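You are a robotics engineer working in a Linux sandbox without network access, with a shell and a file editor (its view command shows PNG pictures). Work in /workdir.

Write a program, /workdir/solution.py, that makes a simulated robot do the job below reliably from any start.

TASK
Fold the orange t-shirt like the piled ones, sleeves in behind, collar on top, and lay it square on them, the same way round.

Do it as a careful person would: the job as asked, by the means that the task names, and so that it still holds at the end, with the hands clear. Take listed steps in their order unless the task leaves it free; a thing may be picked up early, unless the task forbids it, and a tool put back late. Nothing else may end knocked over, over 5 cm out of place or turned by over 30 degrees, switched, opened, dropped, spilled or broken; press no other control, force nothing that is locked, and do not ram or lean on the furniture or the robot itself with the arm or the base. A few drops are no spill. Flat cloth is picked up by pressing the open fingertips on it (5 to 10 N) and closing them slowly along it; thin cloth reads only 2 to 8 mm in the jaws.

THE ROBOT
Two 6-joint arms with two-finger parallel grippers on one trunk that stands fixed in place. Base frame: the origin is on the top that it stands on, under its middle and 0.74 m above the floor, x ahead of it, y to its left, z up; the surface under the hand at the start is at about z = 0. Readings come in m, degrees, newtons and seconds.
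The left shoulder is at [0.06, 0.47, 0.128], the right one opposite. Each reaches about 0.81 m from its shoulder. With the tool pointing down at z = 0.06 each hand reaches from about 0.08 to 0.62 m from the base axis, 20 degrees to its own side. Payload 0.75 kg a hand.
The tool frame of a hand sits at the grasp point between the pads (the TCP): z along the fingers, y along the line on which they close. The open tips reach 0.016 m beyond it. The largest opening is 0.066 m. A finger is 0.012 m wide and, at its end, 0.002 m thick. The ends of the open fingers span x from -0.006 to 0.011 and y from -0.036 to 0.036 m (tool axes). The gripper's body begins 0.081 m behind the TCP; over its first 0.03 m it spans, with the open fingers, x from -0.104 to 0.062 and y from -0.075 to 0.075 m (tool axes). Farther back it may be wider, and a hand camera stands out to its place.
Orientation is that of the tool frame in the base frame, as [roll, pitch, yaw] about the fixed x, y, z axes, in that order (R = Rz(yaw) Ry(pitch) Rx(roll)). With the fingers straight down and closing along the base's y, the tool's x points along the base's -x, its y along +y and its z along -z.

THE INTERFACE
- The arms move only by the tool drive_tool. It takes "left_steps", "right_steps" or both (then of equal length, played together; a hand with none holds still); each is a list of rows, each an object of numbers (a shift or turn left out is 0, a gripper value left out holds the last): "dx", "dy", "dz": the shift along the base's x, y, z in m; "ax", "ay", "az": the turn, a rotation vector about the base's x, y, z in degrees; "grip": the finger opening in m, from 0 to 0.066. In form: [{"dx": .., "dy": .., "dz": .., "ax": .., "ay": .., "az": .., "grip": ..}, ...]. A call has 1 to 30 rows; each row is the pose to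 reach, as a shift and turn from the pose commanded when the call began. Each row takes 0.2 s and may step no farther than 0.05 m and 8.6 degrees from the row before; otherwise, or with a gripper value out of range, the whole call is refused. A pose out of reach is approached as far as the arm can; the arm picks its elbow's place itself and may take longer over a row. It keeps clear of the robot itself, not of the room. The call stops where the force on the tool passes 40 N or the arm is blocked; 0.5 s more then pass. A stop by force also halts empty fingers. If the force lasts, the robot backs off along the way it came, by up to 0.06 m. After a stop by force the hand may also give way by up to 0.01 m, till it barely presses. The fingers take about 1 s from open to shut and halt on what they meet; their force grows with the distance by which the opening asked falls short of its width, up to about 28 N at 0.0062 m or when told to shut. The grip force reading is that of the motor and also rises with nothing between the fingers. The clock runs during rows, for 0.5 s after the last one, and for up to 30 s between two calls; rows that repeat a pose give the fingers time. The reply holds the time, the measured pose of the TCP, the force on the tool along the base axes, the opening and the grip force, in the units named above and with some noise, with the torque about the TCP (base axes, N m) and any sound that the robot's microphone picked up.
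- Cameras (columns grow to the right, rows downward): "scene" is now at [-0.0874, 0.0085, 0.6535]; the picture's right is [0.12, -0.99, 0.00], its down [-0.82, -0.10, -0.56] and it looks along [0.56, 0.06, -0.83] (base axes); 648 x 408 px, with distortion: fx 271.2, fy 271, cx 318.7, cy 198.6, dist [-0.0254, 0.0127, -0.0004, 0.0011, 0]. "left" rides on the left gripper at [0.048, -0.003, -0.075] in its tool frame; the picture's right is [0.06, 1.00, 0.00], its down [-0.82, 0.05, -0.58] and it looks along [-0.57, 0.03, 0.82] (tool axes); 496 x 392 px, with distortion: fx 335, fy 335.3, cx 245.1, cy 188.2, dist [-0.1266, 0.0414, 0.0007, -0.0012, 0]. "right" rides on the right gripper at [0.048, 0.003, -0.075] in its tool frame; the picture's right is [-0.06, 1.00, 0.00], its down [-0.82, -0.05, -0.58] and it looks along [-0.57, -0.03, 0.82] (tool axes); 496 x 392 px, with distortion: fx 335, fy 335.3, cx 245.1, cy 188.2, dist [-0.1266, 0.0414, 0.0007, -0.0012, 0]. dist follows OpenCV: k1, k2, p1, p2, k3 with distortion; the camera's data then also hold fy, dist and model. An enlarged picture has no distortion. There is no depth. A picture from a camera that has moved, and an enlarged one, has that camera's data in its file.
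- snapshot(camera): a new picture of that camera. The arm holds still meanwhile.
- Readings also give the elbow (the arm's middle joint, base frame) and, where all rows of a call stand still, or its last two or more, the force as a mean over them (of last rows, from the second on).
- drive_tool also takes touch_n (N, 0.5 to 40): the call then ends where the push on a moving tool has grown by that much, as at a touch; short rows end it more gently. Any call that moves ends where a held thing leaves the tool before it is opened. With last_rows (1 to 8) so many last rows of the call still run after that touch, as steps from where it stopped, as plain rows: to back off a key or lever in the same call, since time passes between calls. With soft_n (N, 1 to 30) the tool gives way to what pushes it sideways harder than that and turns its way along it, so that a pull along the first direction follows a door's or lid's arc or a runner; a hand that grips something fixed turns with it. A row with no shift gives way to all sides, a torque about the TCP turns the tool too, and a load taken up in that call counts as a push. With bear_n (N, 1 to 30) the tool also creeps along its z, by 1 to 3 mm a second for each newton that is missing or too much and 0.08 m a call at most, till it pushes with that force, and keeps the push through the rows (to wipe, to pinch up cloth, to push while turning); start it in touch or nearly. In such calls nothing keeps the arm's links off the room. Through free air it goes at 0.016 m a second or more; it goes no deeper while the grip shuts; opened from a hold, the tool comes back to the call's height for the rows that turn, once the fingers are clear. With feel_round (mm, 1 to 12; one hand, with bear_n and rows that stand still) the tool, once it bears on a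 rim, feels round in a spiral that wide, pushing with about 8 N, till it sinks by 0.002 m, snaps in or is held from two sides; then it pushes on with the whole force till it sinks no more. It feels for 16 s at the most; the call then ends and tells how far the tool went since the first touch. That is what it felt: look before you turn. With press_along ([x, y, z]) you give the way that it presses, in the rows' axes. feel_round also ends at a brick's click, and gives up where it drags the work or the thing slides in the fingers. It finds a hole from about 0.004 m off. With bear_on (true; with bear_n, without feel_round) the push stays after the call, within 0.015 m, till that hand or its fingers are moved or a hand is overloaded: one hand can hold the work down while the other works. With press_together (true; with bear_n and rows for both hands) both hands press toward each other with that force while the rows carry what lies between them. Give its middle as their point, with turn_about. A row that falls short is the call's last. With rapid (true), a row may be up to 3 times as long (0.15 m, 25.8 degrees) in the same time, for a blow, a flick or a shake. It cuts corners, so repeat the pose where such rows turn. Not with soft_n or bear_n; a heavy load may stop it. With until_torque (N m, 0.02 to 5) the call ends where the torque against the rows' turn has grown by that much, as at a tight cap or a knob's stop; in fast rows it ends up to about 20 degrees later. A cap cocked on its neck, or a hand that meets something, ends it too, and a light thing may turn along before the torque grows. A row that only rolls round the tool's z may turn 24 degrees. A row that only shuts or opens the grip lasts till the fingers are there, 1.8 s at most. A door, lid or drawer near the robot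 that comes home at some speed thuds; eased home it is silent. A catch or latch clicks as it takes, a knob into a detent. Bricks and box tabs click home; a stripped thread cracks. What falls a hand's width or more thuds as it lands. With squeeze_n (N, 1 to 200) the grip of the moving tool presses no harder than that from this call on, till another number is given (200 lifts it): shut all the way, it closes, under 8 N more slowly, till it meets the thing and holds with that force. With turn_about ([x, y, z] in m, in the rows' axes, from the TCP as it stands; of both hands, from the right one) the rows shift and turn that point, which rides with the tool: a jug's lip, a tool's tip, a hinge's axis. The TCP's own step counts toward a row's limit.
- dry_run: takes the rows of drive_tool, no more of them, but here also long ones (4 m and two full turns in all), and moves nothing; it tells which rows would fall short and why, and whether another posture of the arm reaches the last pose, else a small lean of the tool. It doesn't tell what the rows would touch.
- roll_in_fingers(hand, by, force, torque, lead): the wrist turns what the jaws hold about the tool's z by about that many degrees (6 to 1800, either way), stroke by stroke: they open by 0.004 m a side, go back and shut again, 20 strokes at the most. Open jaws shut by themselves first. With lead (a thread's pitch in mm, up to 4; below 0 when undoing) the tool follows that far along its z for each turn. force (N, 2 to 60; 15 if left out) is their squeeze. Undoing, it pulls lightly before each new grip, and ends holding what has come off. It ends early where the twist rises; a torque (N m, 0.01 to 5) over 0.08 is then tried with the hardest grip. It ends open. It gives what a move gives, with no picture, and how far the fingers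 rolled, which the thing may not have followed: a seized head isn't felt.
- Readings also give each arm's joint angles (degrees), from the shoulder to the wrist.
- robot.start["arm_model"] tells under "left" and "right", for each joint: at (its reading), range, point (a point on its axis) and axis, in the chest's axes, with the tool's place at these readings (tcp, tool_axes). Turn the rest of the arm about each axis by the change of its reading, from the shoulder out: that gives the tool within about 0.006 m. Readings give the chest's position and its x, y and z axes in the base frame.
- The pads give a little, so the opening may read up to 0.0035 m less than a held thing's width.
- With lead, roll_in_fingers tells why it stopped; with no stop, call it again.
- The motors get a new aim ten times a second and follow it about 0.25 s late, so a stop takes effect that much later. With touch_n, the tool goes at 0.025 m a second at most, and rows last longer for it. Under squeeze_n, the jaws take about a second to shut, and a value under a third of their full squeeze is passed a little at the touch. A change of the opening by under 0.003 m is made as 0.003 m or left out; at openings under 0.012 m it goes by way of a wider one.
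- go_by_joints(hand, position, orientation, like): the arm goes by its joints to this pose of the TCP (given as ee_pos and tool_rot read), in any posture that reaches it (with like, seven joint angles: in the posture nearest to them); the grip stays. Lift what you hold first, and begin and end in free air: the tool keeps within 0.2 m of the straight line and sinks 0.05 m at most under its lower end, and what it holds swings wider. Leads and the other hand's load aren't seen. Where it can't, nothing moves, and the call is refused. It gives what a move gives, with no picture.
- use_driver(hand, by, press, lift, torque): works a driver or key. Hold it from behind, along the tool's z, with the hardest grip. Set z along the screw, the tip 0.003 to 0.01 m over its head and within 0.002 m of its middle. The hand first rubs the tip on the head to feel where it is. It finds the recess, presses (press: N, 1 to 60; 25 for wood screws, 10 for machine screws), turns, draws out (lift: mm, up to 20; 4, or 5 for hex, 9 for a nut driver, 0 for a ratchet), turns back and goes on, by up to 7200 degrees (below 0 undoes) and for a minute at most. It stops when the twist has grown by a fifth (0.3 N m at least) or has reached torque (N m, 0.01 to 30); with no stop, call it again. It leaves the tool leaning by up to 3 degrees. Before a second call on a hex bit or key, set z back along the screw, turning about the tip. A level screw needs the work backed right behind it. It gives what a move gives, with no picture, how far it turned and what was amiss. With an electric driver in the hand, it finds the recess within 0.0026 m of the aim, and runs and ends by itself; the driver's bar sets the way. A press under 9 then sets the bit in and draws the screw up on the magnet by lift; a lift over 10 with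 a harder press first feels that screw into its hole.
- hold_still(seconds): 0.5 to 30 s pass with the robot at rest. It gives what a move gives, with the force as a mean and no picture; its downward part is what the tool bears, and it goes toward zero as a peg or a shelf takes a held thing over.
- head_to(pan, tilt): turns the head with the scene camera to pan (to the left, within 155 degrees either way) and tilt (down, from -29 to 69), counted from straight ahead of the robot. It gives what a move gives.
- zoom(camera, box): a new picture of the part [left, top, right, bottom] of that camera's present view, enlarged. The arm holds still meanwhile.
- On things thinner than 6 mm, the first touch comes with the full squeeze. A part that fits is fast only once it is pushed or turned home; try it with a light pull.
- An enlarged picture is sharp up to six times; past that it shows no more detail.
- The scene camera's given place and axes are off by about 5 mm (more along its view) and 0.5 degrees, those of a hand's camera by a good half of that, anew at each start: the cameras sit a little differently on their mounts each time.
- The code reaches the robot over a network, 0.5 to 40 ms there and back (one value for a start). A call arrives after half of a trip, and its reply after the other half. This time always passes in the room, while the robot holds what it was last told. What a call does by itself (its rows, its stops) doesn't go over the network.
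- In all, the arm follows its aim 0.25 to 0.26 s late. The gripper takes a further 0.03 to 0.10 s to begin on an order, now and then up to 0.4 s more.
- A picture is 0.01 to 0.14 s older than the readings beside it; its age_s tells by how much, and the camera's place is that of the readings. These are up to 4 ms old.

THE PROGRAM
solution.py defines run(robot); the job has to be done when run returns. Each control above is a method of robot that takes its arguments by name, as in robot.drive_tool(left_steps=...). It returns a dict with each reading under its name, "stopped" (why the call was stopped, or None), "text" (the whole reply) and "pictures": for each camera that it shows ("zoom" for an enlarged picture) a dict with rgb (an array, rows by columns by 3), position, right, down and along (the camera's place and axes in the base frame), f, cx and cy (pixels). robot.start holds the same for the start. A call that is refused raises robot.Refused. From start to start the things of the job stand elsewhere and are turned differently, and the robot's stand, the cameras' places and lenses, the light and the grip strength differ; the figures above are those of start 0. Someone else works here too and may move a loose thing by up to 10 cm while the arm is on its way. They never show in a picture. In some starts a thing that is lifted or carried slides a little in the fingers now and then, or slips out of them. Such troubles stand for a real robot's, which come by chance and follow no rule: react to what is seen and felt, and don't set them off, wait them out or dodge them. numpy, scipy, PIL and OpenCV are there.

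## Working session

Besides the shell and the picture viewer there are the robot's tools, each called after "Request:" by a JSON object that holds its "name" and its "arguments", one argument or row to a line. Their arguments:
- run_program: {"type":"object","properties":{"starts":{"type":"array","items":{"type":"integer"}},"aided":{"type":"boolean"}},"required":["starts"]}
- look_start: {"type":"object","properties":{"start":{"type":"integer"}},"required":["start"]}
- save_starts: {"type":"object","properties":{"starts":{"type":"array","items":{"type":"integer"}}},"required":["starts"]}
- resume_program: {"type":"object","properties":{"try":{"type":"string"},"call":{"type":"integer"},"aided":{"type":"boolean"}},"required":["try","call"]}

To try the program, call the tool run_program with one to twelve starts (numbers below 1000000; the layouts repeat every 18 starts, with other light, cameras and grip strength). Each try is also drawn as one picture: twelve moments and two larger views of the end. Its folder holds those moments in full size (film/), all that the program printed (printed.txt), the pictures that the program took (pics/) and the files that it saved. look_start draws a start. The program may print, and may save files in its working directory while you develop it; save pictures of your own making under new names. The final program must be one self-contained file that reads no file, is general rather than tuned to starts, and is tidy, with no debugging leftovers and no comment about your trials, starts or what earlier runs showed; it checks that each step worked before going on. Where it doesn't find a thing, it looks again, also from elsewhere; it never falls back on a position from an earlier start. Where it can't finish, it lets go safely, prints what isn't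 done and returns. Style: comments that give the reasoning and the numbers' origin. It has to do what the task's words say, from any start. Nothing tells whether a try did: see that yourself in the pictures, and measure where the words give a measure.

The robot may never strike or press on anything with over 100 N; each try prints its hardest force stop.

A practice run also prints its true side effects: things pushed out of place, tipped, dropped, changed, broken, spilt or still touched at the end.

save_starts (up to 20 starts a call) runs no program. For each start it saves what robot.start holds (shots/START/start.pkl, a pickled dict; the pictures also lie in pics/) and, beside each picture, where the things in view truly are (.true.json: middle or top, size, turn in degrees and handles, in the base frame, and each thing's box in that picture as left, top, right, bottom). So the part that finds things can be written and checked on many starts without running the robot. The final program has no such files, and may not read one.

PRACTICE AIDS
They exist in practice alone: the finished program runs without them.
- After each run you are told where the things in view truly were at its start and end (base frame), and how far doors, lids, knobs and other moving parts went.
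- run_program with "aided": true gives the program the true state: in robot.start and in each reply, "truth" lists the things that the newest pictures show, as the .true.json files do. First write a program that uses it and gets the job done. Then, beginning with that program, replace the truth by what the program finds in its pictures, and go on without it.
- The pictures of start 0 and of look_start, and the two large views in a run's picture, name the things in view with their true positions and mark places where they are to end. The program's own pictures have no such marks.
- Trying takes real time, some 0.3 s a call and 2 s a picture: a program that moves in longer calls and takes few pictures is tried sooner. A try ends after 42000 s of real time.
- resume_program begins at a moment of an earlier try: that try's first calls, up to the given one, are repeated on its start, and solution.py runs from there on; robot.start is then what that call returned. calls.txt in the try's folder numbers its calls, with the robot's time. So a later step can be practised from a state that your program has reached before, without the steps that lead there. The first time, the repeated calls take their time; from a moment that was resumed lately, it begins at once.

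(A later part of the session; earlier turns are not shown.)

```bash
cd /workdir; ls dev; sed -n 1,420p dev/sol.py
```

```text
__pycache__
after.py
apex.py
feas.py
fin.py
grid.py
hangv.py
held.py
laid.py
lib.py
loosev.py
marg.py
marg2.py
mock.py
mont.py
own.py
ph.py
piles.py
pushes.py
rig.py
seen.py
seg0.py
seg1.py
sheet.py
shift.py
sizes.py
skew.py
slv.py
sol.py
sol_007.py
sol_008.py
sol_009.py
sol_010.py
sol_012.py
sol_014.py
sol_015.py
sol_016.py
sol_017.py
sol_018.py
sol_019.py
sol_common.py
st.py
t1.py
t2.py
t3.py
t4.py
t5.py
tilts.py
tipcal.py
tipcal2.py
tops.py
topv.py
tw.py
util.py
wrap_010.py
wrap_012.py
wrap_013.py
wrap_014.py
wrap_015.py
wrap_016.py
wrap_017.py
wrap_018.py
wrap_019.py
"""Fold the loose t-shirt like the piled ones and lay it square on them.

The shirt is hung by one long side and laid out on its front, both sides are folded in over its back and the hem is folded up. The
packet is then lifted by its folded end and laid over onto the pile, which brings the collar on top. Only one hand reaches the pile
where it stands, so it is pushed to where both do, and pushed back afterwards.

Lengths are in metres and angles in degrees, in the base frame unless a Frame is named.
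"""
import re

import cv2
import numpy as np
from scipy import ndimage, optimize
from scipy.spatial.transform import Rotation, Slerp

HANDS = ('left', 'right')
UP = np.array([0.0, 0.0, 1.0])
PRESS_DOWN = [0, 0, -1]

# The arm, from its description and its model: TCP to fingertips, TCP to wrist, the length of a link, and the farthest that the wrist
# may be from the shoulder with the elbow still a little bent.
TIP, WRIST, LINK, REACH = 0.016, 0.2, 0.303, 0.575
# The corner of a fingertip on the camera's side, in tool axes.
CORNER = np.array([0.0075, 0.0, TIP])

P = dict(s=0.1, pre=0.46, above=0.08, droop=0.025, top=0.66, back=0.06, lean=30, beside=0.06, taut=0.015, far_lean=0, far_high=0,
         far_u=0.285, far_turn=0.5, apex=0.44, top_pull=1.05, hem_deep=0.026, short=0.056, deep=0.036, sweep=0.035, press=7,
         hem_sweep=0.03, fold_tilt=12, over=0.014, beyond=0.025, end_tilt=16, thin_tilt=2.5, first=0.386,
         strip=0.276, stretch=0.01, span=0.21, flare=12, askew=10, pinch=0.635)

# Outlines as the scene camera sees them. LOOSE: the shirt as it is left lying, in three panels with its back up; the origin is its
# right shoulder. PILED: a folded shirt about its middle, x toward the collar. HEAD: how far the shirt's upper edge lies below the
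# collar's tips, by distance from the centre line.
LOOSE = np.array([(0.122, -0.158), (0.151, -0.142), (0.125, 0.334), (0.111, 0.421), (0.103, 0.580), (0.080, 0.584),
                  (-0.033, 0.490), (-0.019, 0.445), (-0.146, 0.432), (-0.140, -0.073), (0.055, -0.096), (0.095, -0.151)])
PILED = np.array([(0.163, 0.084), (0.146, 0.102), (0.142, 0.13), (0.132, 0.137), (-0.182, 0.134), (-0.182, -0.138), (0.135, -0.141),
                  (0.145, -0.133), (0.149, -0.08), (0.165, -0.063), (0.152, -0.03), (0.148, 0.01), (0.151, 0.05)])
HEAD = np.array([(0.04, 0.022), (0.077, 0.0), (0.093, 0.017), (0.14, 0.036)])
PILE_HALF = np.array([0.186, 0.143])
PILE_TOP = 0.039
PILE_FOOT = -0.182
SHIRT_LENGTH = 0.69


class Failed(Exception):
    """The job cannot go on."""


class Again(Failed):
    """The step went wrong in a way that letting go and looking again may cure."""


def note(*a):
    print(*a)


def unit(angle):
    return np.array([np.cos(np.radians(angle)), np.sin(np.radians(angle))])


def azimuth(v):
    return float(np.degrees(np.arctan2(v[1], v[0])))


def wrap(angle):
    return (angle + 180.0) % 360.0 - 180.0


def at(xy, z):
    return np.array([xy[0], xy[1], z])


class Frame:
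    """A place and a turn on the table."""

    def __init__(self, origin, angle):
        self.origin, self.angle = np.array(origin[:2], float), float(angle)
        self.x, self.y = unit(angle), unit(angle + 90)

    def world(self, p):
        return self.origin + np.asarray(p, float) @ np.array([self.x, self.y])

    def local(self, p):
        return (np.asarray(p, float)[..., :2] - self.origin) @ np.array([self.x, self.y]).T

    def toward(self, other, part):
        return Frame(self.origin + part * (other.origin - self.origin), self.angle + part * wrap(other.angle - self.angle))

    def near(self, other, distance, angle):
        return np.linalg.norm(other.origin - self.origin) < distance and abs(wrap(other.angle - self.angle)) < angle

    def __repr__(self):
        return f'Frame({np.round(self.origin, 3)}, {self.angle:.1f})'


# ---------------------------------------------------------------- seeing

def project(cam, points):
    """Pixels of points in the base frame; far outside the picture for those that the lens cannot see."""
    d = points - cam['position']
    depth = d @ cam['along']
    depth = np.where(depth > 0.01, depth, np.nan)
    x, y = d @ cam['right'] / depth, d @ cam['down'] / depth
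    r2 = x * x + y * y
    if 'dist' in cam:
        k1, k2, p1, p2, k3 = cam['dist']
        s = np.where(r2 < 3.0, 1 + k1 * r2 + k2 * r2 ** 2 + k3 * r2 ** 3, np.nan)
        x, y = x * s + 2 * p1 * x * y + p2 * (r2 + 2 * x * x), y * s + p1 * (r2 + 2 * y * y) + 2 * p2 * x * y
    uv = np.stack([cam['f'] * x + cam['cx'], cam.get('fy', cam['f']) * y + cam['cy']], -1)
    return np.nan_to_num(uv, nan=-100.0).astype(np.float32)


def mount_error(cam, position, rot, opening):
    """Where a hand's camera truly sits, from its given place and in tool axes, told by where it sees its own black fingertips."""
    grey = cv2.GaussianBlur(cam['rgb'].astype(np.float32), (0, 0), 0.8).max(-1)
    dark = grey < 0.42 * np.percentile(grey, 90)
    corners = position + rot.apply([CORNER + (0, side * (opening / 2 + 0.001), 0) for side in (-1, 1)])
    seen = []
    for (u, v), inward in zip(project(cam, corners).astype(int) - 35, (1, -1)):
        rows, columns = np.nonzero(dark[v:v + 70, u:u + 70])
        if not len(rows):
            return np.zeros(3)
        k = np.argmax(inward * columns - rows)
        seen.append((u + columns[k], v + rows[k]))
    mm = optimize.least_squares(lambda d: (project(cam, corners - d / 1000) - seen).ravel(), np.ones(3), diff_step=0.05).x
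    # The mounts differ by a few millimetres; much more means that something else dark was taken for a finger.
    return rot.inv().apply(mm / 1000) if np.linalg.norm(mm) < 10 else np.zeros(3)


class Plan:
    """A picture redrawn as a map of the level plane at height z, each cell being cloth, bare or unseen."""

    def __init__(self, cam, z, low=(-0.05, -1.0), high=(0.8, 0.9), step=0.002):
        self.z, self.low, self.step, self.eye = z, np.array(low, float), step, np.array(cam['position'][:2])
        x, y = np.meshgrid(np.arange(low[0], high[0], step), np.arange(low[1], high[1], step), indexing='ij')
        self.xy = np.stack([x, y], -1)
        uv = project(cam, np.stack([x, y, np.full_like(x, z)], -1))
        smooth = cv2.GaussianBlur(cam['rgb'].astype(np.float32), (0, 0), 0.8)
        rgb = cv2.remap(smooth, uv[..., 0], uv[..., 1], cv2.INTER_LINEAR)
        # The robot is black, so dark cells count as unseen. The weights of the logarithms sum to zero, which cancels the light's
        # strength, and they put the grey table and the yellow wall on the same side, away from orange.
        self.seen = rgb.max(-1) > 0.42 * np.percentile(smooth.max(-1), 90)
        self.cloth = self.seen & (np.log(rgb + 8) @ [1.0, -1.5, 0.5] > 0.12)

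    def index(self, p):
        i = np.rint((np.asarray(p) - self.low) / self.step).astype(int)
        return tuple(np.clip(i[..., k], 0, self.seen.shape[k] - 1) for k in (0, 1))

    def blobs(self):
        """Masks of the patches of cloth that cover a fifth of a folded shirt or more."""
        labels, count = ndimage.label(ndimage.binary_opening(self.cloth, iterations=1))
        areas = np.bincount(labels.ravel()) * self.step ** 2
        return [ndimage.binary_fill_holes(labels == k) for k in range(1, count + 1) if areas[k] > 0.02]

    def rim(self, mask, facing=None):
        """Points of the outline that no arm hides; with facing, only those that face the camera or only those that do not."""
        hidden = ndimage.binary_dilation(ndimage.binary_opening(~self.seen & ~mask, iterations=3), iterations=4)
        rim = mask & ~ndimage.binary_erosion(mask) & ~hidden
        if facing is not None:
            inward = np.stack(np.gradient(ndimage.gaussian_filter(mask.astype(float), 4)), -1)
            rim &= ((inward * (self.xy - self.eye)).sum(-1) > 0) == facing
        return self.xy[rim]

    def edge(self, p, out, inside=0.04, outside=0.05, mask=None):
        """How far from p, along out, the cloth ends; None unless bare table is seen just beyond it or beyond its shadow."""
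        mask = self.cloth if mask is None else mask
        t = np.arange(outside, -inside, -0.001)
        found = []
        for side in (-0.004, 0.0, 0.004):
            i = self.index(p + side * np.array([-out[1], out[0]]) + t[:, None] * out)
            on, bare = mask[i], self.seen[i] & ~mask[i]
            starts = [k for k in range(4, len(t) - 5) if on[k:k + 5].all() and not on[k - 1]]
            if starts and bare[max(0, starts[0] - 18):starts[0]].sum() >= 3:
                found.append(t[starts[0]])
        return float(np.median(found)) if len(found) >= 2 else None


def outline_distance(polygon, points):
    a, b = polygon, np.roll(polygon, -1, 0)
    d = points[:, None] - a
    t = np.clip((d * (b - a)).sum(-1) / ((b - a) ** 2).sum(-1), 0, 1)
    return np.linalg.norm(d - t[..., None] * (b - a), axis=-1).min(1)


def fit_outline(polygon, rim, angles, centre, weight=1.0):
    """The Frame that lays the polygon on the rim's points, and the share of them that then lie on it."""
    if len(rim) < 50:
        return None, 0.0
    some = slice(None, None, max(1, len(rim) // 300))
    rim, weight = rim[some], np.broadcast_to(weight, len(rim))[some]
    distance = lambda q: outline_distance(polygon, Frame(q, q[2] * 100).local(rim))
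    middle = (polygon.max(0) + polygon.min(0)) / 2
    fits = [optimize.least_squares(lambda q: weight * distance(q), [*(centre - Frame((0, 0), angle).world(middle)), angle / 100],
                                   loss='soft_l1', f_scale=0.004, max_nfev=40) for angle in angles]
    # A fit that has turned far from all the angles tried has matched the wrong sides.
    best = min(fits, key=lambda fit: (np.abs(np.array(angles) - 100 * fit.x[2]).min() > 20, fit.cost)).x
    return Frame(best, wrap(best[2] * 100)), float(np.average(distance(best) < 0.012, weights=weight))


def fit_line(t, value):
    """A straight line through most of the values, leaving out the worst."""
    keep = np.ones(len(t), bool)
    for _ in range(4):
        line = np.polyfit(t[keep], value[keep], 1)
        error = np.abs(np.polyval(line, t) - value)
        keep = error <= max(0.004, np.percentile(error, 70))
    return line


class Shape:
    """The shirt lying flat, at any stage of folding. Its frame's y points to the collar; low and high are the lines of its sides."""

    def __init__(self, plan, mask, collar_about, straight):
        self.plan, self.mask, self.straight = plan, mask, straight
        self.points = plan.xy[mask]
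        box = cv2.minAreaRect((self.points * 1000).astype(np.float32))
        if min(box[1]) < 220:
            raise Failed('the shirt is bunched up')
        self.frame = Frame(self.points.mean(0), collar_about - 90 + ((box[2] - collar_about + 45) % 90 - 45))
        for _ in range(2):
            self.measure()
            self.frame = Frame(self.frame.origin, self.frame.angle - np.degrees(np.arctan((self.low[0] + self.high[0]) / 2)))
        self.measure()

    def profile(self, axis):
        """Stations 4 mm apart along one axis, with the cloth's least and greatest reach along the other."""
        q = self.frame.local(self.points)
        cell = np.rint(q[:, axis] / 0.004).astype(int)
        cells = np.unique(cell)
        return cells * 0.004, ndimage.minimum(q[:, 1 - axis], cell, cells), ndimage.maximum(q[:, 1 - axis], cell, cells)

    def measure(self):
        y, low, high = self.profile(1)
        body = (y > y[0] + 0.04) & (y < y[-1] - 0.08)
        # While the far sleeve is still spread, that side is straight only up to the armpit.
        part = body & (y < y[0] + self.straight)
        self.low, self.high = fit_line(y[body], low[body]), fit_line(y[part], high[part])
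        x, foot, head = self.profile(0)
        self.foot = float(np.median(foot))
        self.area = len(self.points) * self.plan.step ** 2
        # The collar is the pair of peaks, 0.154 apart as in HEAD, that stands highest and has the deepest dip between.
        gap = round(0.154 / 0.004)
        peak = ndimage.maximum_filter1d(head, 5)
        score = [peak[k] + peak[k + gap] - np.median(head[k + 8:k + gap - 8]) for k in range(len(x) - gap)]
        k = int(np.argmax(ndimage.uniform_filter1d(np.array(score), 5, mode='nearest')))
        self.collar = np.array([(x[k] + x[k + gap]) / 2, (peak[k] + peak[k + gap]) / 2])
        self.notch = float(self.collar[1] - np.median(head[k + 8:k + gap - 8]))
        self.length = self.collar[1] - self.foot

    def side(self, sign, y):
        return float(np.polyval(self.high if sign > 0 else self.low, y))

    def width(self, y):
        return self.side(1, y) - self.side(-1, y)

    def outward(self, sign):
        slope = (self.high if sign > 0 else self.low)[0]
        return sign * unit(self.frame.angle - np.degrees(np.arctan(slope)))

    def edge_point(self, sign, y):
        p = self.frame.world((self.side(sign, y), y))
        out = self.outward(sign)
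        return p + (self.plan.edge(p, out, mask=self.mask) or 0.0) * out

    def corner(self, sign):
        """The y at which the foot end meets one side."""
        p = self.edge_point(sign, self.foot + 0.03) - 0.024 * self.outward(sign)
        return self.frame.local(p - (self.plan.edge(p, -self.frame.y, 0.04, 0.1, self.mask) or 0.03) * self.frame.y)[1]

    def __repr__(self):
        c = self.collar
        return (f'Shape {self.frame} length {self.length:.3f} widths {self.width(c[1] - 0.06):.3f} {self.width(self.foot + 0.02):.3f} '
                f'collar->low {c[0] - self.side(-1, c[1] - 0.06):.3f} ->high {self.side(1, c[1] - 0.06) - c[0]:.3f} notch {self.notch:.3f} area {self.area:.3f}')


# ---------------------------------------------------------------- moving

def pointing(yaw):
    """Fingers straight down, the gripper's long side toward yaw and its camera on the other."""
    return Rotation.from_euler('z', yaw, degrees=True) * Rotation.from_euler('y', 180, degrees=True)


def leaned(rot, tilt, toward):
    """rot, tilted so that the fingertips lead in the direction toward."""
    return Rotation.from_rotvec(np.radians(tilt) * at(unit(toward - 90), 0)) * rot


def tcp(tip, rot):
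    return tip - rot.apply(TIP * UP), rot


# All the ways in which the tool may be swung off a wished orientation without rolling it, and where its z then points.
SWINGS = np.stack(np.meshgrid(np.arange(-132, 133, 3), np.arange(-99, 100, 3), [0]), -1).reshape(-1, 3)
SWUNG = Rotation.from_rotvec(SWINGS, degrees=True).apply(UP)


class Arms:
    """Both arms, driven through poses given as (TCP position, Rotation)."""

    def __init__(self, robot):
        self.robot, self.last = robot, robot.start
        chest = np.array(robot.start['chest position'])
        self.shoulder = {h: chest + robot.start['arm_model'][h]['point'][1] for h in HANDS}

    def pos(self, hand):
        return np.array(self.last[hand + '_ee_pos'], float)

    def rot(self, hand):
        return Rotation.from_euler('xyz', self.last[hand + '_tool_rot'], degrees=True)

    def width(self, hand):
        return self.last[hand + '_width']

    def push(self, hand):
        return self.last[hand + '_wrist_force'][2]

    def tip(self, hand):
        return self.pos(hand) + self.rot(hand).apply(TIP * UP)

    def strain(self, hand, tip, along):
        """By how many mm and degrees a pose exceeds the arm's reach and the wrist's bend (22 keeps it off its singular pose)."""
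        wrist = tip - (WRIST + TIP) * along - self.shoulder[hand]
        far, flat = np.linalg.norm(wrist, axis=-1), np.linalg.norm(wrist[..., :2], axis=-1)
        slope = np.arctan2(wrist[..., 2], flat) - np.arccos(np.minimum(1.0, far / (2 * LINK)))
        cosine = np.cos(slope) * (wrist * along)[..., :2].sum(-1) / flat + np.sin(slope) * along[..., 2]
        bend = np.degrees(np.arccos(np.clip(cosine, -1, 1)))
        return np.maximum(0.0, far - REACH) * 1000 + np.maximum(0.0, bend - 116) + np.maximum(0.0, 22 - bend)

    def pose(self, hand, tip, wish, stiff=(1, 3)):
        """The reachable pose with the fingertips at tip that is nearest to wish; stiff prices swings about the tool's x and y."""
        cost = 5 * self.strain(hand, tip, SWUNG @ wish.as_matrix().T) + np.linalg.norm(SWINGS[:, :2] * stiff, axis=1)
        return tcp(tip, wish * Rotation.from_rotvec(SWINGS[np.argmin(cost)], degrees=True))

    def touching(self, hand, xy, wish):
        """An orientation for xy on the table, swung only about the line of the fingertips, so that both still touch."""
        rot = self.pose(hand, at(xy, 0.04), wish, (1000, 1))[1]
        along = rot.apply(UP)
        if self.strain(hand, at(xy, 0.04), along) > 15 or along[2] > -0.55:
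            raise Failed('the shirt is out of reach')
        return rot

    def shifted(self, hands, shift):
        return {h: self.pose(h, self.tip(h) + shift, self.rot(h), (1, 1)) for h in hands}

    def drive(self, rows, **options):
        try:
            self.last = self.robot.drive_tool(**{h + '_steps': r for h, r in rows.items()}, **options)
        except self.robot.Refused as refusal:
            note('  REFUSED', refusal)
            self.last = dict(self.robot.hold_still(seconds=0.5), stopped=str(refusal))
        return self.last['stopped']

    def still(self, hands, rows, **options):
        return self.drive({h: rows for h in hands}, **options)

    def rows(self, path, speed):
        """Rows from the measured pose through the path's stops, each with the number of stops that are done after it.

        The robot adds them to the commanded pose, which takes out the sag that the soft joints have just now.
        """
        start = now = {h: (self.pos(h), self.rot(h)) for h in path[0]}
        for k, stop in enumerate(path):
            # A row lasts 0.2 s and may turn 8.6 degrees.
            count = max(max(np.linalg.norm(stop[h][0] - now[h][0]) / (0.2 * speed),
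                            np.degrees((stop[h][1] * now[h][1].inv()).magnitude()) / 8.0) for h in now)
            turn = {h: Slerp([0, 1], Rotation.concatenate([now[h][1], stop[h][1]])) for h in now}
            for f in np.linspace(0, 1, max(1, int(np.ceil(count))) + 1)[1:]:
                values = {h: (*(now[h][0] + f * (stop[h][0] - now[h][0]) - start[h][0]),
                              *(turn[h](f) * start[h][1].inv()).as_rotvec(degrees=True)) for h in now}
                yield k + int(f), {h: dict(zip(('dx', 'dy', 'dz', 'ax', 'ay', 'az'), map(float, v))) for h, v in values.items()}
            now = stop

    def follow(self, path, speed=0.2, grip=None, **options):
        """Go through the path's stops (a pose for each moving hand); returns why the robot stopped, or None."""
        fingers = {} if grip is None else {'grip': grip}
        fell_short = False
        while path:
            done, rows = zip(*list(self.rows(path, speed))[:30])
            if self.drive({h: [{**row[h], **fingers} for row in rows] for h in path[0]}, **options):
                return self.last['stopped']
            # A row out of reach ends the call. Its stop is tried once more from there, and then left out.
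            short = re.search(r'out of reach[^\n]*?row (\d+)', self.last['text'])
            reached = done[min(int(short[1]), len(done)) - 1] if short else done[-1]
            path = path[max(reached, 1 if short and fell_short else 0):]
            fell_short = bool(short)
        return None


# ---------------------------------------------------------------- steering the pile

def arc(pose, length, bend):
    """Where a pile at (x, y, angle) ends when it is pushed sideways by length (to its left if above 0), bending by radians a metre.

    Its side stays flush with the two fingertips, so it runs like a cart and has to be steered like one.
    """
    turn = bend * length
    chord, mean = length * np.sinc(turn / 2 / np.pi), np.radians(pose[2]) + turn / 2
    return pose[0] - chord * np.sin(mean), pose[1] + chord * np.cos(mean), pose[2] + np.degrees(turn)


def crowding(pose, plate):
    """By how much a pile comes nearer than 0.135 to the middle of the right arm's plate (radius 0.115) or leaves the table."""
    c, s = np.cos(np.radians(pose[2])), np.sin(np.radians(pose[2]))
    dx, dy = plate[0] - pose[0], plate[1] - pose[1]
    gap = np.hypot(np.maximum(np.abs(dx * c + dy * s) - PILE_HALF[0], 0), np.maximum(np.abs(dy * c - dx * s) - PILE_HALF[1], 0))
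    return np.maximum.reduce([0.135 - gap, pose[0] - 0.51, 0.34 - pose[0], pose[1] + 0.135, -0.72 - pose[1], 0 * gap])


def plan_push(pile, miss, plate):
    """The first of at most two arcs (length, bend) that bring miss(x, y, angle) well under 1."""
    length, bend = (g.ravel() for g in np.meshgrid(np.r_[-0.3:-0.02:0.015, 0.03:0.301:0.015, 0.0], np.linspace(-2.4, 2.4, 25)))
    start = (*pile.origin, pile.angle)
    middle = [v[:, None] for v in arc(start, length, bend)]
    # Few, short and straight pushes are the surest. Crowding is dear, beyond what the pile has where it stands.
    price = 0.5 * (length != 0) + np.abs(length) * (0.3 + 0.1 * bend ** 2) + length ** 2
    crowded = lambda pose: np.maximum.reduce([crowding(arc(pose, f * length, bend), plate) for f in (0.25, 0.5, 0.75, 1)])
    dear = lambda pose: price + 300 * np.maximum(crowded(pose) - crowding(start, plate), 0)
    cost = dear(start) + (dear(middle) + 2 * np.maximum(miss(*arc(middle, length, bend)), 0.4)).min(1)
    k = np.argmin(np.where(length == 0, np.inf, cost))
    return float(length[k]), float(bend[k])
```

```bash
cd /workdir; sed -n 420,800p dev/sol.py
```

```text
    return float(length[k]), float(bend[k])


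def around(goal, distance, angle):
    """A measure of the pile's pose that is under 1 near goal."""
    return lambda x, y, turn: np.maximum(np.hypot(x - goal.origin[0], y - goal.origin[1]) / distance, np.abs(turn - goal.angle) / angle)


def in_reach_of_both(x, y, turn):
    """Under 1 where the left hand reaches over the pile's collar and the right one, at its foot, is clear of the camera's post."""
    least, most = 0.347 + 0.0018 * turn, 0.39 + 0.004 * turn + 0.65 * (y + 0.15)
    return np.maximum.reduce([1 + (least - x) / 0.025, 1 + (x - most) / 0.025, np.abs(y + 0.162) / 0.03, np.abs(turn - 11) / 13])


# ---------------------------------------------------------------- the job

class Grip:
    """A place on the cloth's edge to be taken between one finger on the cloth and one on the table.

    out points off the cloth there; near a corner, end points to the other edge, which is kept margin away. The inner finger lands
    deep inside. tilt raises it by the cloth's thickness, so that the outer one scrapes the table and gets under the edge.
    """

    def __init__(self, point, out, wish, end=None, margin=0.018, deep=0.026, tilt=None, inset=0.04, exact=False):
        self.point, self.out, self.wish, self.end = np.array(point), out, wish, end
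        self.margin, self.deep, self.tilt, self.inset, self.exact = margin, deep, P['thin_tilt'] if tilt is None else tilt, inset, exact


class Job:
    def __init__(self, robot):
        self.robot, self.arms = robot, Arms(robot)
        self.pile = None
        self.home = None
        self.pile_top = PILE_TOP
        self.sight = None
        self.view = {}
        self.mount = {h: mount_error(robot.start['pictures'][h], self.arms.pos(h), self.arms.rot(h), self.arms.width(h)) for h in HANDS}
        note('mount', self.mount)
        # By how much the pile ends turned beyond the pushing hand's reading, for pushes to its left and right; learnt as it goes.
        self.veer = {1: 2.0, -1: 0.0}

    # ------------------------------------------------------------ looking

    def picture(self, camera='scene'):
        return self.robot.snapshot(camera=camera)['pictures'][camera]

    def close_up(self, hand, point, z=0.006):
        cam = self.picture(hand)
        self.view[hand] = dict(cam, position=cam['position'] + self.arms.rot(hand).apply(self.mount[hand]))
        return Plan(self.view[hand], z, point - 0.14, point + 0.14, 0.001)

    def find_pile(self):
        """Measure the pile. The outline that faces the camera is the lowest shirt's rounded edge; the rest is the edge of its top."""
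        near = np.array([0.4, -0.6]) if self.pile is None else self.pile.origin
        angles = np.arange(-30, 31, 15) if self.pile is None else self.pile.angle + np.array([-15, 0, 15])
        for pan in (0.6 * azimuth(near), azimuth(near), 0.3 * azimuth(near)):
            self.robot.head_to(pan=pan, tilt=46)
            cam = self.picture()
            plans = Plan(cam, 0.012), Plan(cam, self.pile_top)
            masks = [min(plan.blobs(), key=lambda b: np.linalg.norm(plan.xy[b].mean(0) - near), default=None) for plan in plans]
            if masks[0] is None or masks[1] is None:
                continue
            low, top = plans[0].rim(masks[0], True), plans[1].rim(masks[1], False)
            centre = plans[1].xy[masks[1]].mean(0)
            fit, share = fit_outline(PILED, np.r_[low, top], angles, centre, np.r_[np.ones(len(low)), np.full(len(top), 0.25)])
            if share > 0.45:
                self.pile, self.sight = fit, (plans[0], masks[0])
                self.top_shirt = fit_outline(PILED, top, [fit.angle], centre)[0] or fit
                note('pile', self.pile, round(share, 2), 'top', self.top_shirt, getattr(self.robot, 'piles', ''))
                return self.pile
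        raise Failed('the pile cannot be made out')

    def shirt(self, z):
        """The map and the mask of the largest patch of cloth that is not the pile."""
        for pan in (0, 20, -15):
            self.robot.head_to(pan=pan, tilt=50)
            plan = Plan(self.picture(), z)
            blobs = [b for b in plan.blobs() if np.linalg.norm(plan.xy[b].mean(0) - self.pile.origin) > 0.2]
            if blobs:
                self.sight = plan, max(blobs, key=np.sum)
                return self.sight
        raise Failed('the shirt is not to be seen')

    def loose_shirt(self):
        plan, mask = self.shirt(0.006)
        frame, share = fit_outline(LOOSE, plan.rim(mask), range(-60, 61, 30), plan.xy[mask].mean(0))
        note('loose', frame, share)
        if share < 0.7:
            raise Failed('the loose shirt cannot be made out')
        return frame

    def shape(self, collar_about, z=0.006, straight=1.0):
        shape = Shape(*self.shirt(z), collar_about, straight)
        note(shape)
        if hasattr(self.robot, 'report'):
            self.robot.report()
        return shape

    def unmoved(self):
        """Just before a touch: has cloth appeared beside the thing last measured, where the table was bare?"""
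        before, mask = self.sight
        distance = ndimage.distance_transform_edt(~mask) * before.step
        bare = before.seen & (ndimage.distance_transform_edt(~before.cloth) * before.step > 0.008) & (distance < 0.1)
        new = ndimage.binary_opening(Plan(self.picture(), before.z).cloth & bare, iterations=1)
        if new.sum() * before.step ** 2 > 0.0012:
            note('  MOVED', new.sum() * before.step ** 2)
            raise Again('things keep being moved')

    # ------------------------------------------------------------ handling

    def park(self, hands=HANDS):
        """Hands up and over their own shoulders, out of the scene camera's view of the table."""
        arms = self.arms
        rise = {h: arms.pose(h, at(arms.tip(h), max(arms.tip(h)[2], 0.12)), arms.rot(h), (1, 1)) for h in hands}
        # From close to the robot the straight way would graze the arm's own foot.
        short = 0.21 - min(rise[h][0][0] for h in hands)
        out = {h: arms.pose(h, at(arms.tip(h) + (short, 0, 0), max(arms.tip(h)[2], 0.12)), rise[h][1], (1, 1)) for h in hands}
        away = {h: (np.array([0.24, 0.56 if h == 'left' else -0.56, 0.3]), pointing(0)) for h in hands}
        arms.follow([rise, out, away] if short > 0.01 else [rise, away], speed=0.24)

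    def bear(self, hands, force, rows=5):
        """Creep down until the fingers press with about that force."""
        arms = self.arms
        for _ in range(3):
            arms.still(hands, [{}] * rows, bear_n=force, press_along=PRESS_DOWN)
            if all(0.5 * force < arms.push(h) < force + 6 for h in hands):
                return
            rows = 3

    def slide(self, now, goal, spots, top=0.012, spread=0.0):
        """Press on the cloth at spots (in now) and slide it over the smooth table to goal, drawing the hands apart by spread."""
        arms = self.arms
        poses = lambda z: {h: arms.pose(h, at(now.world(spots[h]), z), pointing(now.angle), (1, 1)) for h in spots}
        arms.follow([poses(top + 0.045)], speed=0.24, grip=0.012)
        self.unmoved()
        arms.follow([poses(top - 0.002)])
        self.bear(spots, 3, 6)
        held = {h: now.local(arms.tip(h)) for h in spots}
        apart = {h: spread / 2 * unit(azimuth(held[h] - np.mean(list(held.values()), 0))) for h in spots}
        path = []
        for f in (0.25, 0.5, 0.75, 1):
            frame = now.toward(goal, f)
            path.append({h: arms.pose(h, at(frame.world(held[h] + min(1, 2 * f) * apart[h]), arms.tip(h)[2]), pointing(frame.angle), (1, 1))
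                         for h in spots})
        arms.follow(path, speed=0.15, bear_n=3, press_along=PRESS_DOWN)
        self.park()

    @staticmethod
    def viewing(xy, z, rot):
        """Where the fingertips stand, at height z, for the hand's camera to have xy between them in its picture."""
        eye, ray = rot.apply([0.048, 0, -0.075 - TIP]), rot.apply([-0.45, 0, 0.89])
        ahead = (eye - ray * (z + eye[2]) / ray[2])[:2]
        return at(xy - ahead * min(1.0, 0.05 / max(np.linalg.norm(ahead), 1e-6)), z)

    def aim(self, grips, opening, check):
        """Find each grip's edge with the hand's own camera, from two heights; returns the places and turns for the fingertips.

        The hand truly points some degrees off its reading. That makes the edge seem to shift between the two pictures, taken 0.1 apart
        along the fingers, and so the shift tells the tilt to take out.
        """
        arms = self.arms
        centre = lambda g: g.point + (opening / 2 - g.deep) * g.out
        probe = lambda g: g.point - (0.0 if g.end is None else max(0.0, 0.03 - g.margin) * g.end)
        rot = {h: arms.touching(h, centre(g), leaned(g.wish, g.tilt, azimuth(-g.out))) for h, g in grips.items()}
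        # A far corner has to be in the picture too.
        corner = lambda g: g.point + max(0.0, g.margin - 0.03) * (0.0 if g.end is None else g.end)
        view = lambda h: self.viewing(centre(grips[h]) + 0.6 * (corner(grips[h]) - grips[h].point), 0.04, rot[h])
        arms.follow([{h: arms.pose(h, view(h) - 0.1 * rot[h].apply(UP), rot[h], (1, 1)) for h in grips}], speed=0.24, grip=0.066)
        if check:
            self.unmoved()
        far = {}
        for h, g in grips.items():
            plan = self.close_up(h, g.point)
            along = None if g.end is None else plan.edge(g.point - g.inset * g.out, g.end, 0.08 - g.margin, 0.06 + g.margin)
            if along is not None and abs(along - g.margin) > 0.012:
                g.point = g.point + (along - g.margin) * g.end
            far[h] = plan.edge(probe(g), g.out, 0.065, 0.06)
            g.point = g.point + (far[h] or 0.0) * g.out
            note('  far', h, along and round(along, 4), far[h] and round(far[h], 4))
        arms.follow([{h: arms.pose(h, view(h), rot[h], (1, 1)) for h in grips}], speed=0.24)
        poses = {}
        for h, g in grips.items():
            plan = self.close_up(h, g.point)
            near = plan.edge(probe(g), g.out, 0.035, 0.04)
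            if near is None and far[h] is None:
                raise Again('the edge of the cloth is not where it was seen')
            slope = 0.0 if None in (near, far[h]) else float(np.clip(-near / 0.1, -0.12, 0.12))
            g.point = g.point + (near or 0.0) * g.out
            along = None if g.end is None else plan.edge(g.point - (g.deep - 0.008) * g.out, g.end, 0.04 - g.margin, 0.04 + g.margin)
            if along is not None:
                g.point = g.point + (along - g.margin) * g.end
            note('  aim', h, 'near', near and round(near, 4), 'tilt', round(np.degrees(slope), 1), 'along', along and round(along, 4))
            poses[h] = (centre(g) - 0.036 * slope * g.out, leaned(rot[h], np.degrees(slope), azimuth(g.out)))
        return poses

    def off_corner(self, hand, grip, opening):
        """The shift that fingers resting beside a corner still lack.

        A leaning hand's camera looks so flatly at the table that each millimetre by which the hand's height is misread moves the
        corner by two. The touch tells that height, so the last picture is read again with it.
        """
        finger = self.arms.pos(hand) + self.arms.rot(hand).apply(CORNER)
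        plan = Plan(self.view[hand], finger[2] + 0.003, finger[:2] - 0.14, finger[:2] + 0.14, 0.001)
        along = plan.edge(finger[:2] - 0.012 * grip.out, grip.end, 0.04, 0.07)
        shift = (0.0 if along is None else along - grip.margin) * grip.end
        across = plan.edge(finger[:2] + shift - 0.005 * grip.end, grip.out, 0.02, 0.03)
        note('  off corner', along, across)
        return shift + (0.0 if across is None else across + opening / 2 - grip.deep) * grip.out

    def touch_down(self, grips, poses, opening):
        arms = self.arms
        down = lambda z: [{h: tcp(at(xy, z + opening / 2 * np.radians(grips[h].tilt)), rot) for h, (xy, rot) in poses.items()}]
        arms.follow(down(0.03), speed=0.1, grip=opening)
        arms.follow(down(0.003), speed=0.1)
        self.bear(grips, P['press'], 4)
        for h in (h for h in grips if grips[h].exact):
            for _ in range(2):
                shift = self.off_corner(h, grips[h], opening)
                if np.linalg.norm(shift) < 0.005:
                    break
                tip, rot = arms.tip(h) + at(shift, 0), poses[h][1]
                arms.follow([arms.shifted([h], 0.05 * UP)], speed=0.15)
                arms.follow([{h: tcp(tip + 0.02 * UP, rot)}], speed=0.1)
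                arms.follow([{h: tcp(tip, rot)}], speed=0.1)
                self.bear([h], P['press'], 4)

    def grasp(self, grips, check=True):
        arms = self.arms
        # After a miss: first a deeper bite, then less tilt, then more.
        for deeper, steeper in ((0, 0), (0.006, 0), (0, -3), (0.004, 6)):
            for g in grips.values():
                g.deep, g.tilt = g.deep + deeper, g.tilt + steeper
            opening = max(g.deep for g in grips.values()) + 0.014
            self.touch_down(grips, self.aim(grips, opening, check), opening)
            before, check = {h: arms.tip(h) for h in grips}, False
            if arms.still(grips, [{'grip': 0.0}], bear_n=P['press'], press_along=PRESS_DOWN):
                arms.still(grips, [{'grip': 0.0}])
            for h in grips:
                self.picture(h)
            # Thin cloth reads 2 mm or more.
            grips = {h: g for h, g in grips.items() if arms.width(h) < 0.0008}
            if not grips:
                return
            for h, g in grips.items():
                # A hand that was drawn off the cloth as it shut stood on its outer finger alone.
                if (arms.tip(h) - before[h])[:2] @ g.out > 0.15 * opening:
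                    g.tilt -= 5
                note('  MISSED', h, g.tilt)
            arms.follow([arms.shifted(grips, 0.05 * UP)])
        raise Again('the fingers do not get hold of the cloth')

    def carry(self, path, speed=0.2):
        arms = self.arms
        # A stop with the cloth still in the fingers is passing: the last stop is made for once more.
        for stops in (path, path[-1:]):
            stopped = arms.follow(stops, speed=speed)
            if any(arms.width(h) < 0.0008 for h in path[0]):
                raise Again('the cloth slipped out of the fingers')
            if not stopped:
                return
        raise Again(stopped)

    def release(self, hands, sweep=None):
        """Let go. With sweep, the half-open fingers first leave toward the cloth's edge, which strokes the bite out flat."""
        arms = self.arms
        arms.still(hands, [{'grip': 0.035 if sweep is None else 0.02}])
        if sweep is None:
            arms.follow([{h: arms.pose(h, arms.tip(h) - arms.rot(h).apply(0.05 * UP) + 0.02 * UP, arms.rot(h), (1, 1)) for h in hands}], grip=0.035)
        else:
            arms.follow([arms.shifted(hands, sweep)], speed=0.1)
            arms.follow([arms.shifted(hands, 0.06 * UP)], grip=0.035)
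        self.park(hands)

    @staticmethod
    def widths(plan, line, low, high, stations):
        """The width of the cloth as a straight line over y in line, from its edges near x = low and high; None if too few show."""
        sides = []
        for x, sign in ((low, -1), (high, 1)):
            found = [(y, plan.edge(line.world((x, y)), sign * line.x, 0.06, 0.09)) for y in stations]
            found = np.array([(y, x + sign * beyond) for y, beyond in found if beyond is not None])
            note('  side', np.round(found.T, 3).tolist())
            if len(found) < len(stations) / 2:
                return None
            sides.append(fit_line(*found.T))
        return sides[1] - sides[0]

    # ------------------------------------------------------------ moving the pile

    def shove(self, length, bend):
        """Push the pile along one arc with the open fingers flat against its side."""
        arms, way = self.arms, np.sign(length)
        start = (*self.pile.origin, self.pile.angle)
        pile = lambda travel: Frame(arc(start, travel, bend)[:2], arc(start, travel, bend)[2])
        stretch = lambda hand, xy: np.linalg.norm(xy - arms.shoulder[hand][:2])
        # The soft arm trails its aim by the 0.006.
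        beside = lambda travel, lever, gap: pile(travel).world((lever, -way * (PILE_HALF[1] - 0.006 + gap)))
        # Friction under the pile asks for a lever of its mean radius squared, 0.015, for each unit of bend. The push is steady as long
        # as that point lies between the fingertips, which leaves 0.02 to spare where the reach is short.
        lever = 0.018 * bend - 0.005
        if stretch('right', beside(0, lever, 0.04)) > 0.56:
            lever -= 0.015
        # A hand that leans out to reach would hang its body on the pile, so there the left one pushes first, fingertips leading.
        hand = 'left' if way < 0 and stretch('right', beside(0, lever, 0.04)) > 0.58 else 'right'
        travel = length
        while hand == 'left' and stretch(hand, beside(travel, lever, 0)) > 0.68 and abs(travel) > 0.04:
            travel -= way * 0.01

        def pose(travel, gap, z):
            yaw = pile(travel).angle + way * 90 - self.veer[way]
            return {hand: arms.pose(hand, at(beside(travel, lever, gap), z), leaned(pointing(yaw), 10, yaw), (3, 1))}
        note('  shove', hand, length, round(bend, 2), 'to', pile(travel))
        arms.follow([pose(0, 0.04, 0.14)], speed=0.24, grip=0.066)
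        self.unmoved()
        for gap in (0.04, 0.07, 0.1):
            arms.follow([pose(0, gap, 0.1), pose(0, gap, 0.006)], speed=0.2, grip=0.066)
            self.bear([hand], 4)
            # On the table the fingertips read under 0.012; higher, they stand on something.
            if arms.tip(hand)[2] < 0.014:
                break
            arms.follow([arms.shifted([hand], 0.08 * UP)])
        else:
            raise Again('no room beside the pile')
        z = arms.tip(hand)[2]
        if hand == 'right':
            arms.follow([pose(f * travel, 0, z) for f in np.linspace(0, 1, 6)], speed=0.1, bear_n=4, press_along=PRESS_DOWN)
        else:
            # Fingers that lean this far would dig into the table, so they hover. The soft joints swallow 0.02 of the first lift.
            arms.follow([arms.shifted([hand], 0.028 * UP)], speed=0.1)
            for part in np.linspace(0, travel, 2 + int(abs(travel) / 0.04)):
                arms.follow([pose(part, 0, z + 0.007)], speed=0.1)
        self.pile = pile(travel)
        arms.follow([arms.shifted([hand], at(-0.025 * way * self.pile.y, 0.012)), arms.shifted([hand], at(-0.035 * way * self.pile.y, 0.13))])
        self.park([hand])
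        return self.pile

    def move_pile(self, miss, at_worst=1.0):
        """Push the pile until miss is under 1; after six pushes, under at_worst will do."""
        pile = self.find_pile()
        for pushes in range(10):
            if miss(*pile.origin, pile.angle) < (1.0 if pushes < 6 else at_worst):
                return
            length, bend = plan_push(pile, miss, self.arms.shoulder['right'])
            expected = self.shove(length, bend)
            self.home = self.home or pile
            pile = self.find_pile()
            if abs(length) > 0.1:
                self.veer[np.sign(length)] += 0.6 * np.clip(wrap(pile.angle - expected.angle), -5, 5)
        raise Failed('the pile does not go where it is pushed')

    # ------------------------------------------------------------ the steps

    def make_room(self):
        """Bring the loose shirt to where both hands reach its right end, and the pile out of the way of its hem."""
        self.find_pile()
        goal = Frame((0.30, 0.02), -19)
        for distance, angle in ((0.015, 4), (0.04, 9), (0.05, 12)):
            loose = self.loose_shirt()
            if loose.near(goal, distance, angle):
                break
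            # Both spots lie where all three panels overlap.
            self.slide(loose, goal, {'left': (0.037, 0.38), 'right': (0.035, 0.019)})
        # The hem will lie at y = -0.33, and the gripper that holds it reaches 0.05 farther.
        if self.pile.world(PILED)[:, 1].max() > -0.365:
            self.move_pile(around(Frame((self.pile.origin[0], -0.56), self.pile.angle), 0.045, 20))

    def take_side(self):
        """Take the loose shirt by its right side: the left hand at the cuff's upper corner, the right one at the hem's corner."""
        arms = self.arms
        loose = self.loose_shirt()
        # The sleeve's upper edge leaves the shoulder at -59 degrees and is 0.19 long. The sleeve's lower part is doubled under it,
        # so only a shallow bite near the cuff, where the sleeve is 0.04 wide, is sure to miss that part.
        sleeve = Frame(loose.origin, loose.angle - 59)
        self.grasp({'left': Grip(sleeve.world((0.175, 0)), -sleeve.y, pointing(sleeve.angle), sleeve.x, 0.015, 0.023, 1.0, 0.02, True)})
        # Lifting the sleeve bares the hem's corner.
        lying = arms.shifted(['left'], 0.01 * UP)
        self.carry([arms.shifted(['left'], [0, 0.02, 0.06]), {'left': arms.pose('left', at(loose.world((0, 0.125)), 0.23), pointing(-70))}])
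        try:
            self.grasp({'right': Grip(loose.world((0.045, -0.094)), unit(loose.angle - 96), pointing(loose.angle - 6), unit(loose.angle - 6))}, False)
        except Again:
            self.park(['right'])
            arms.follow([lying])
```

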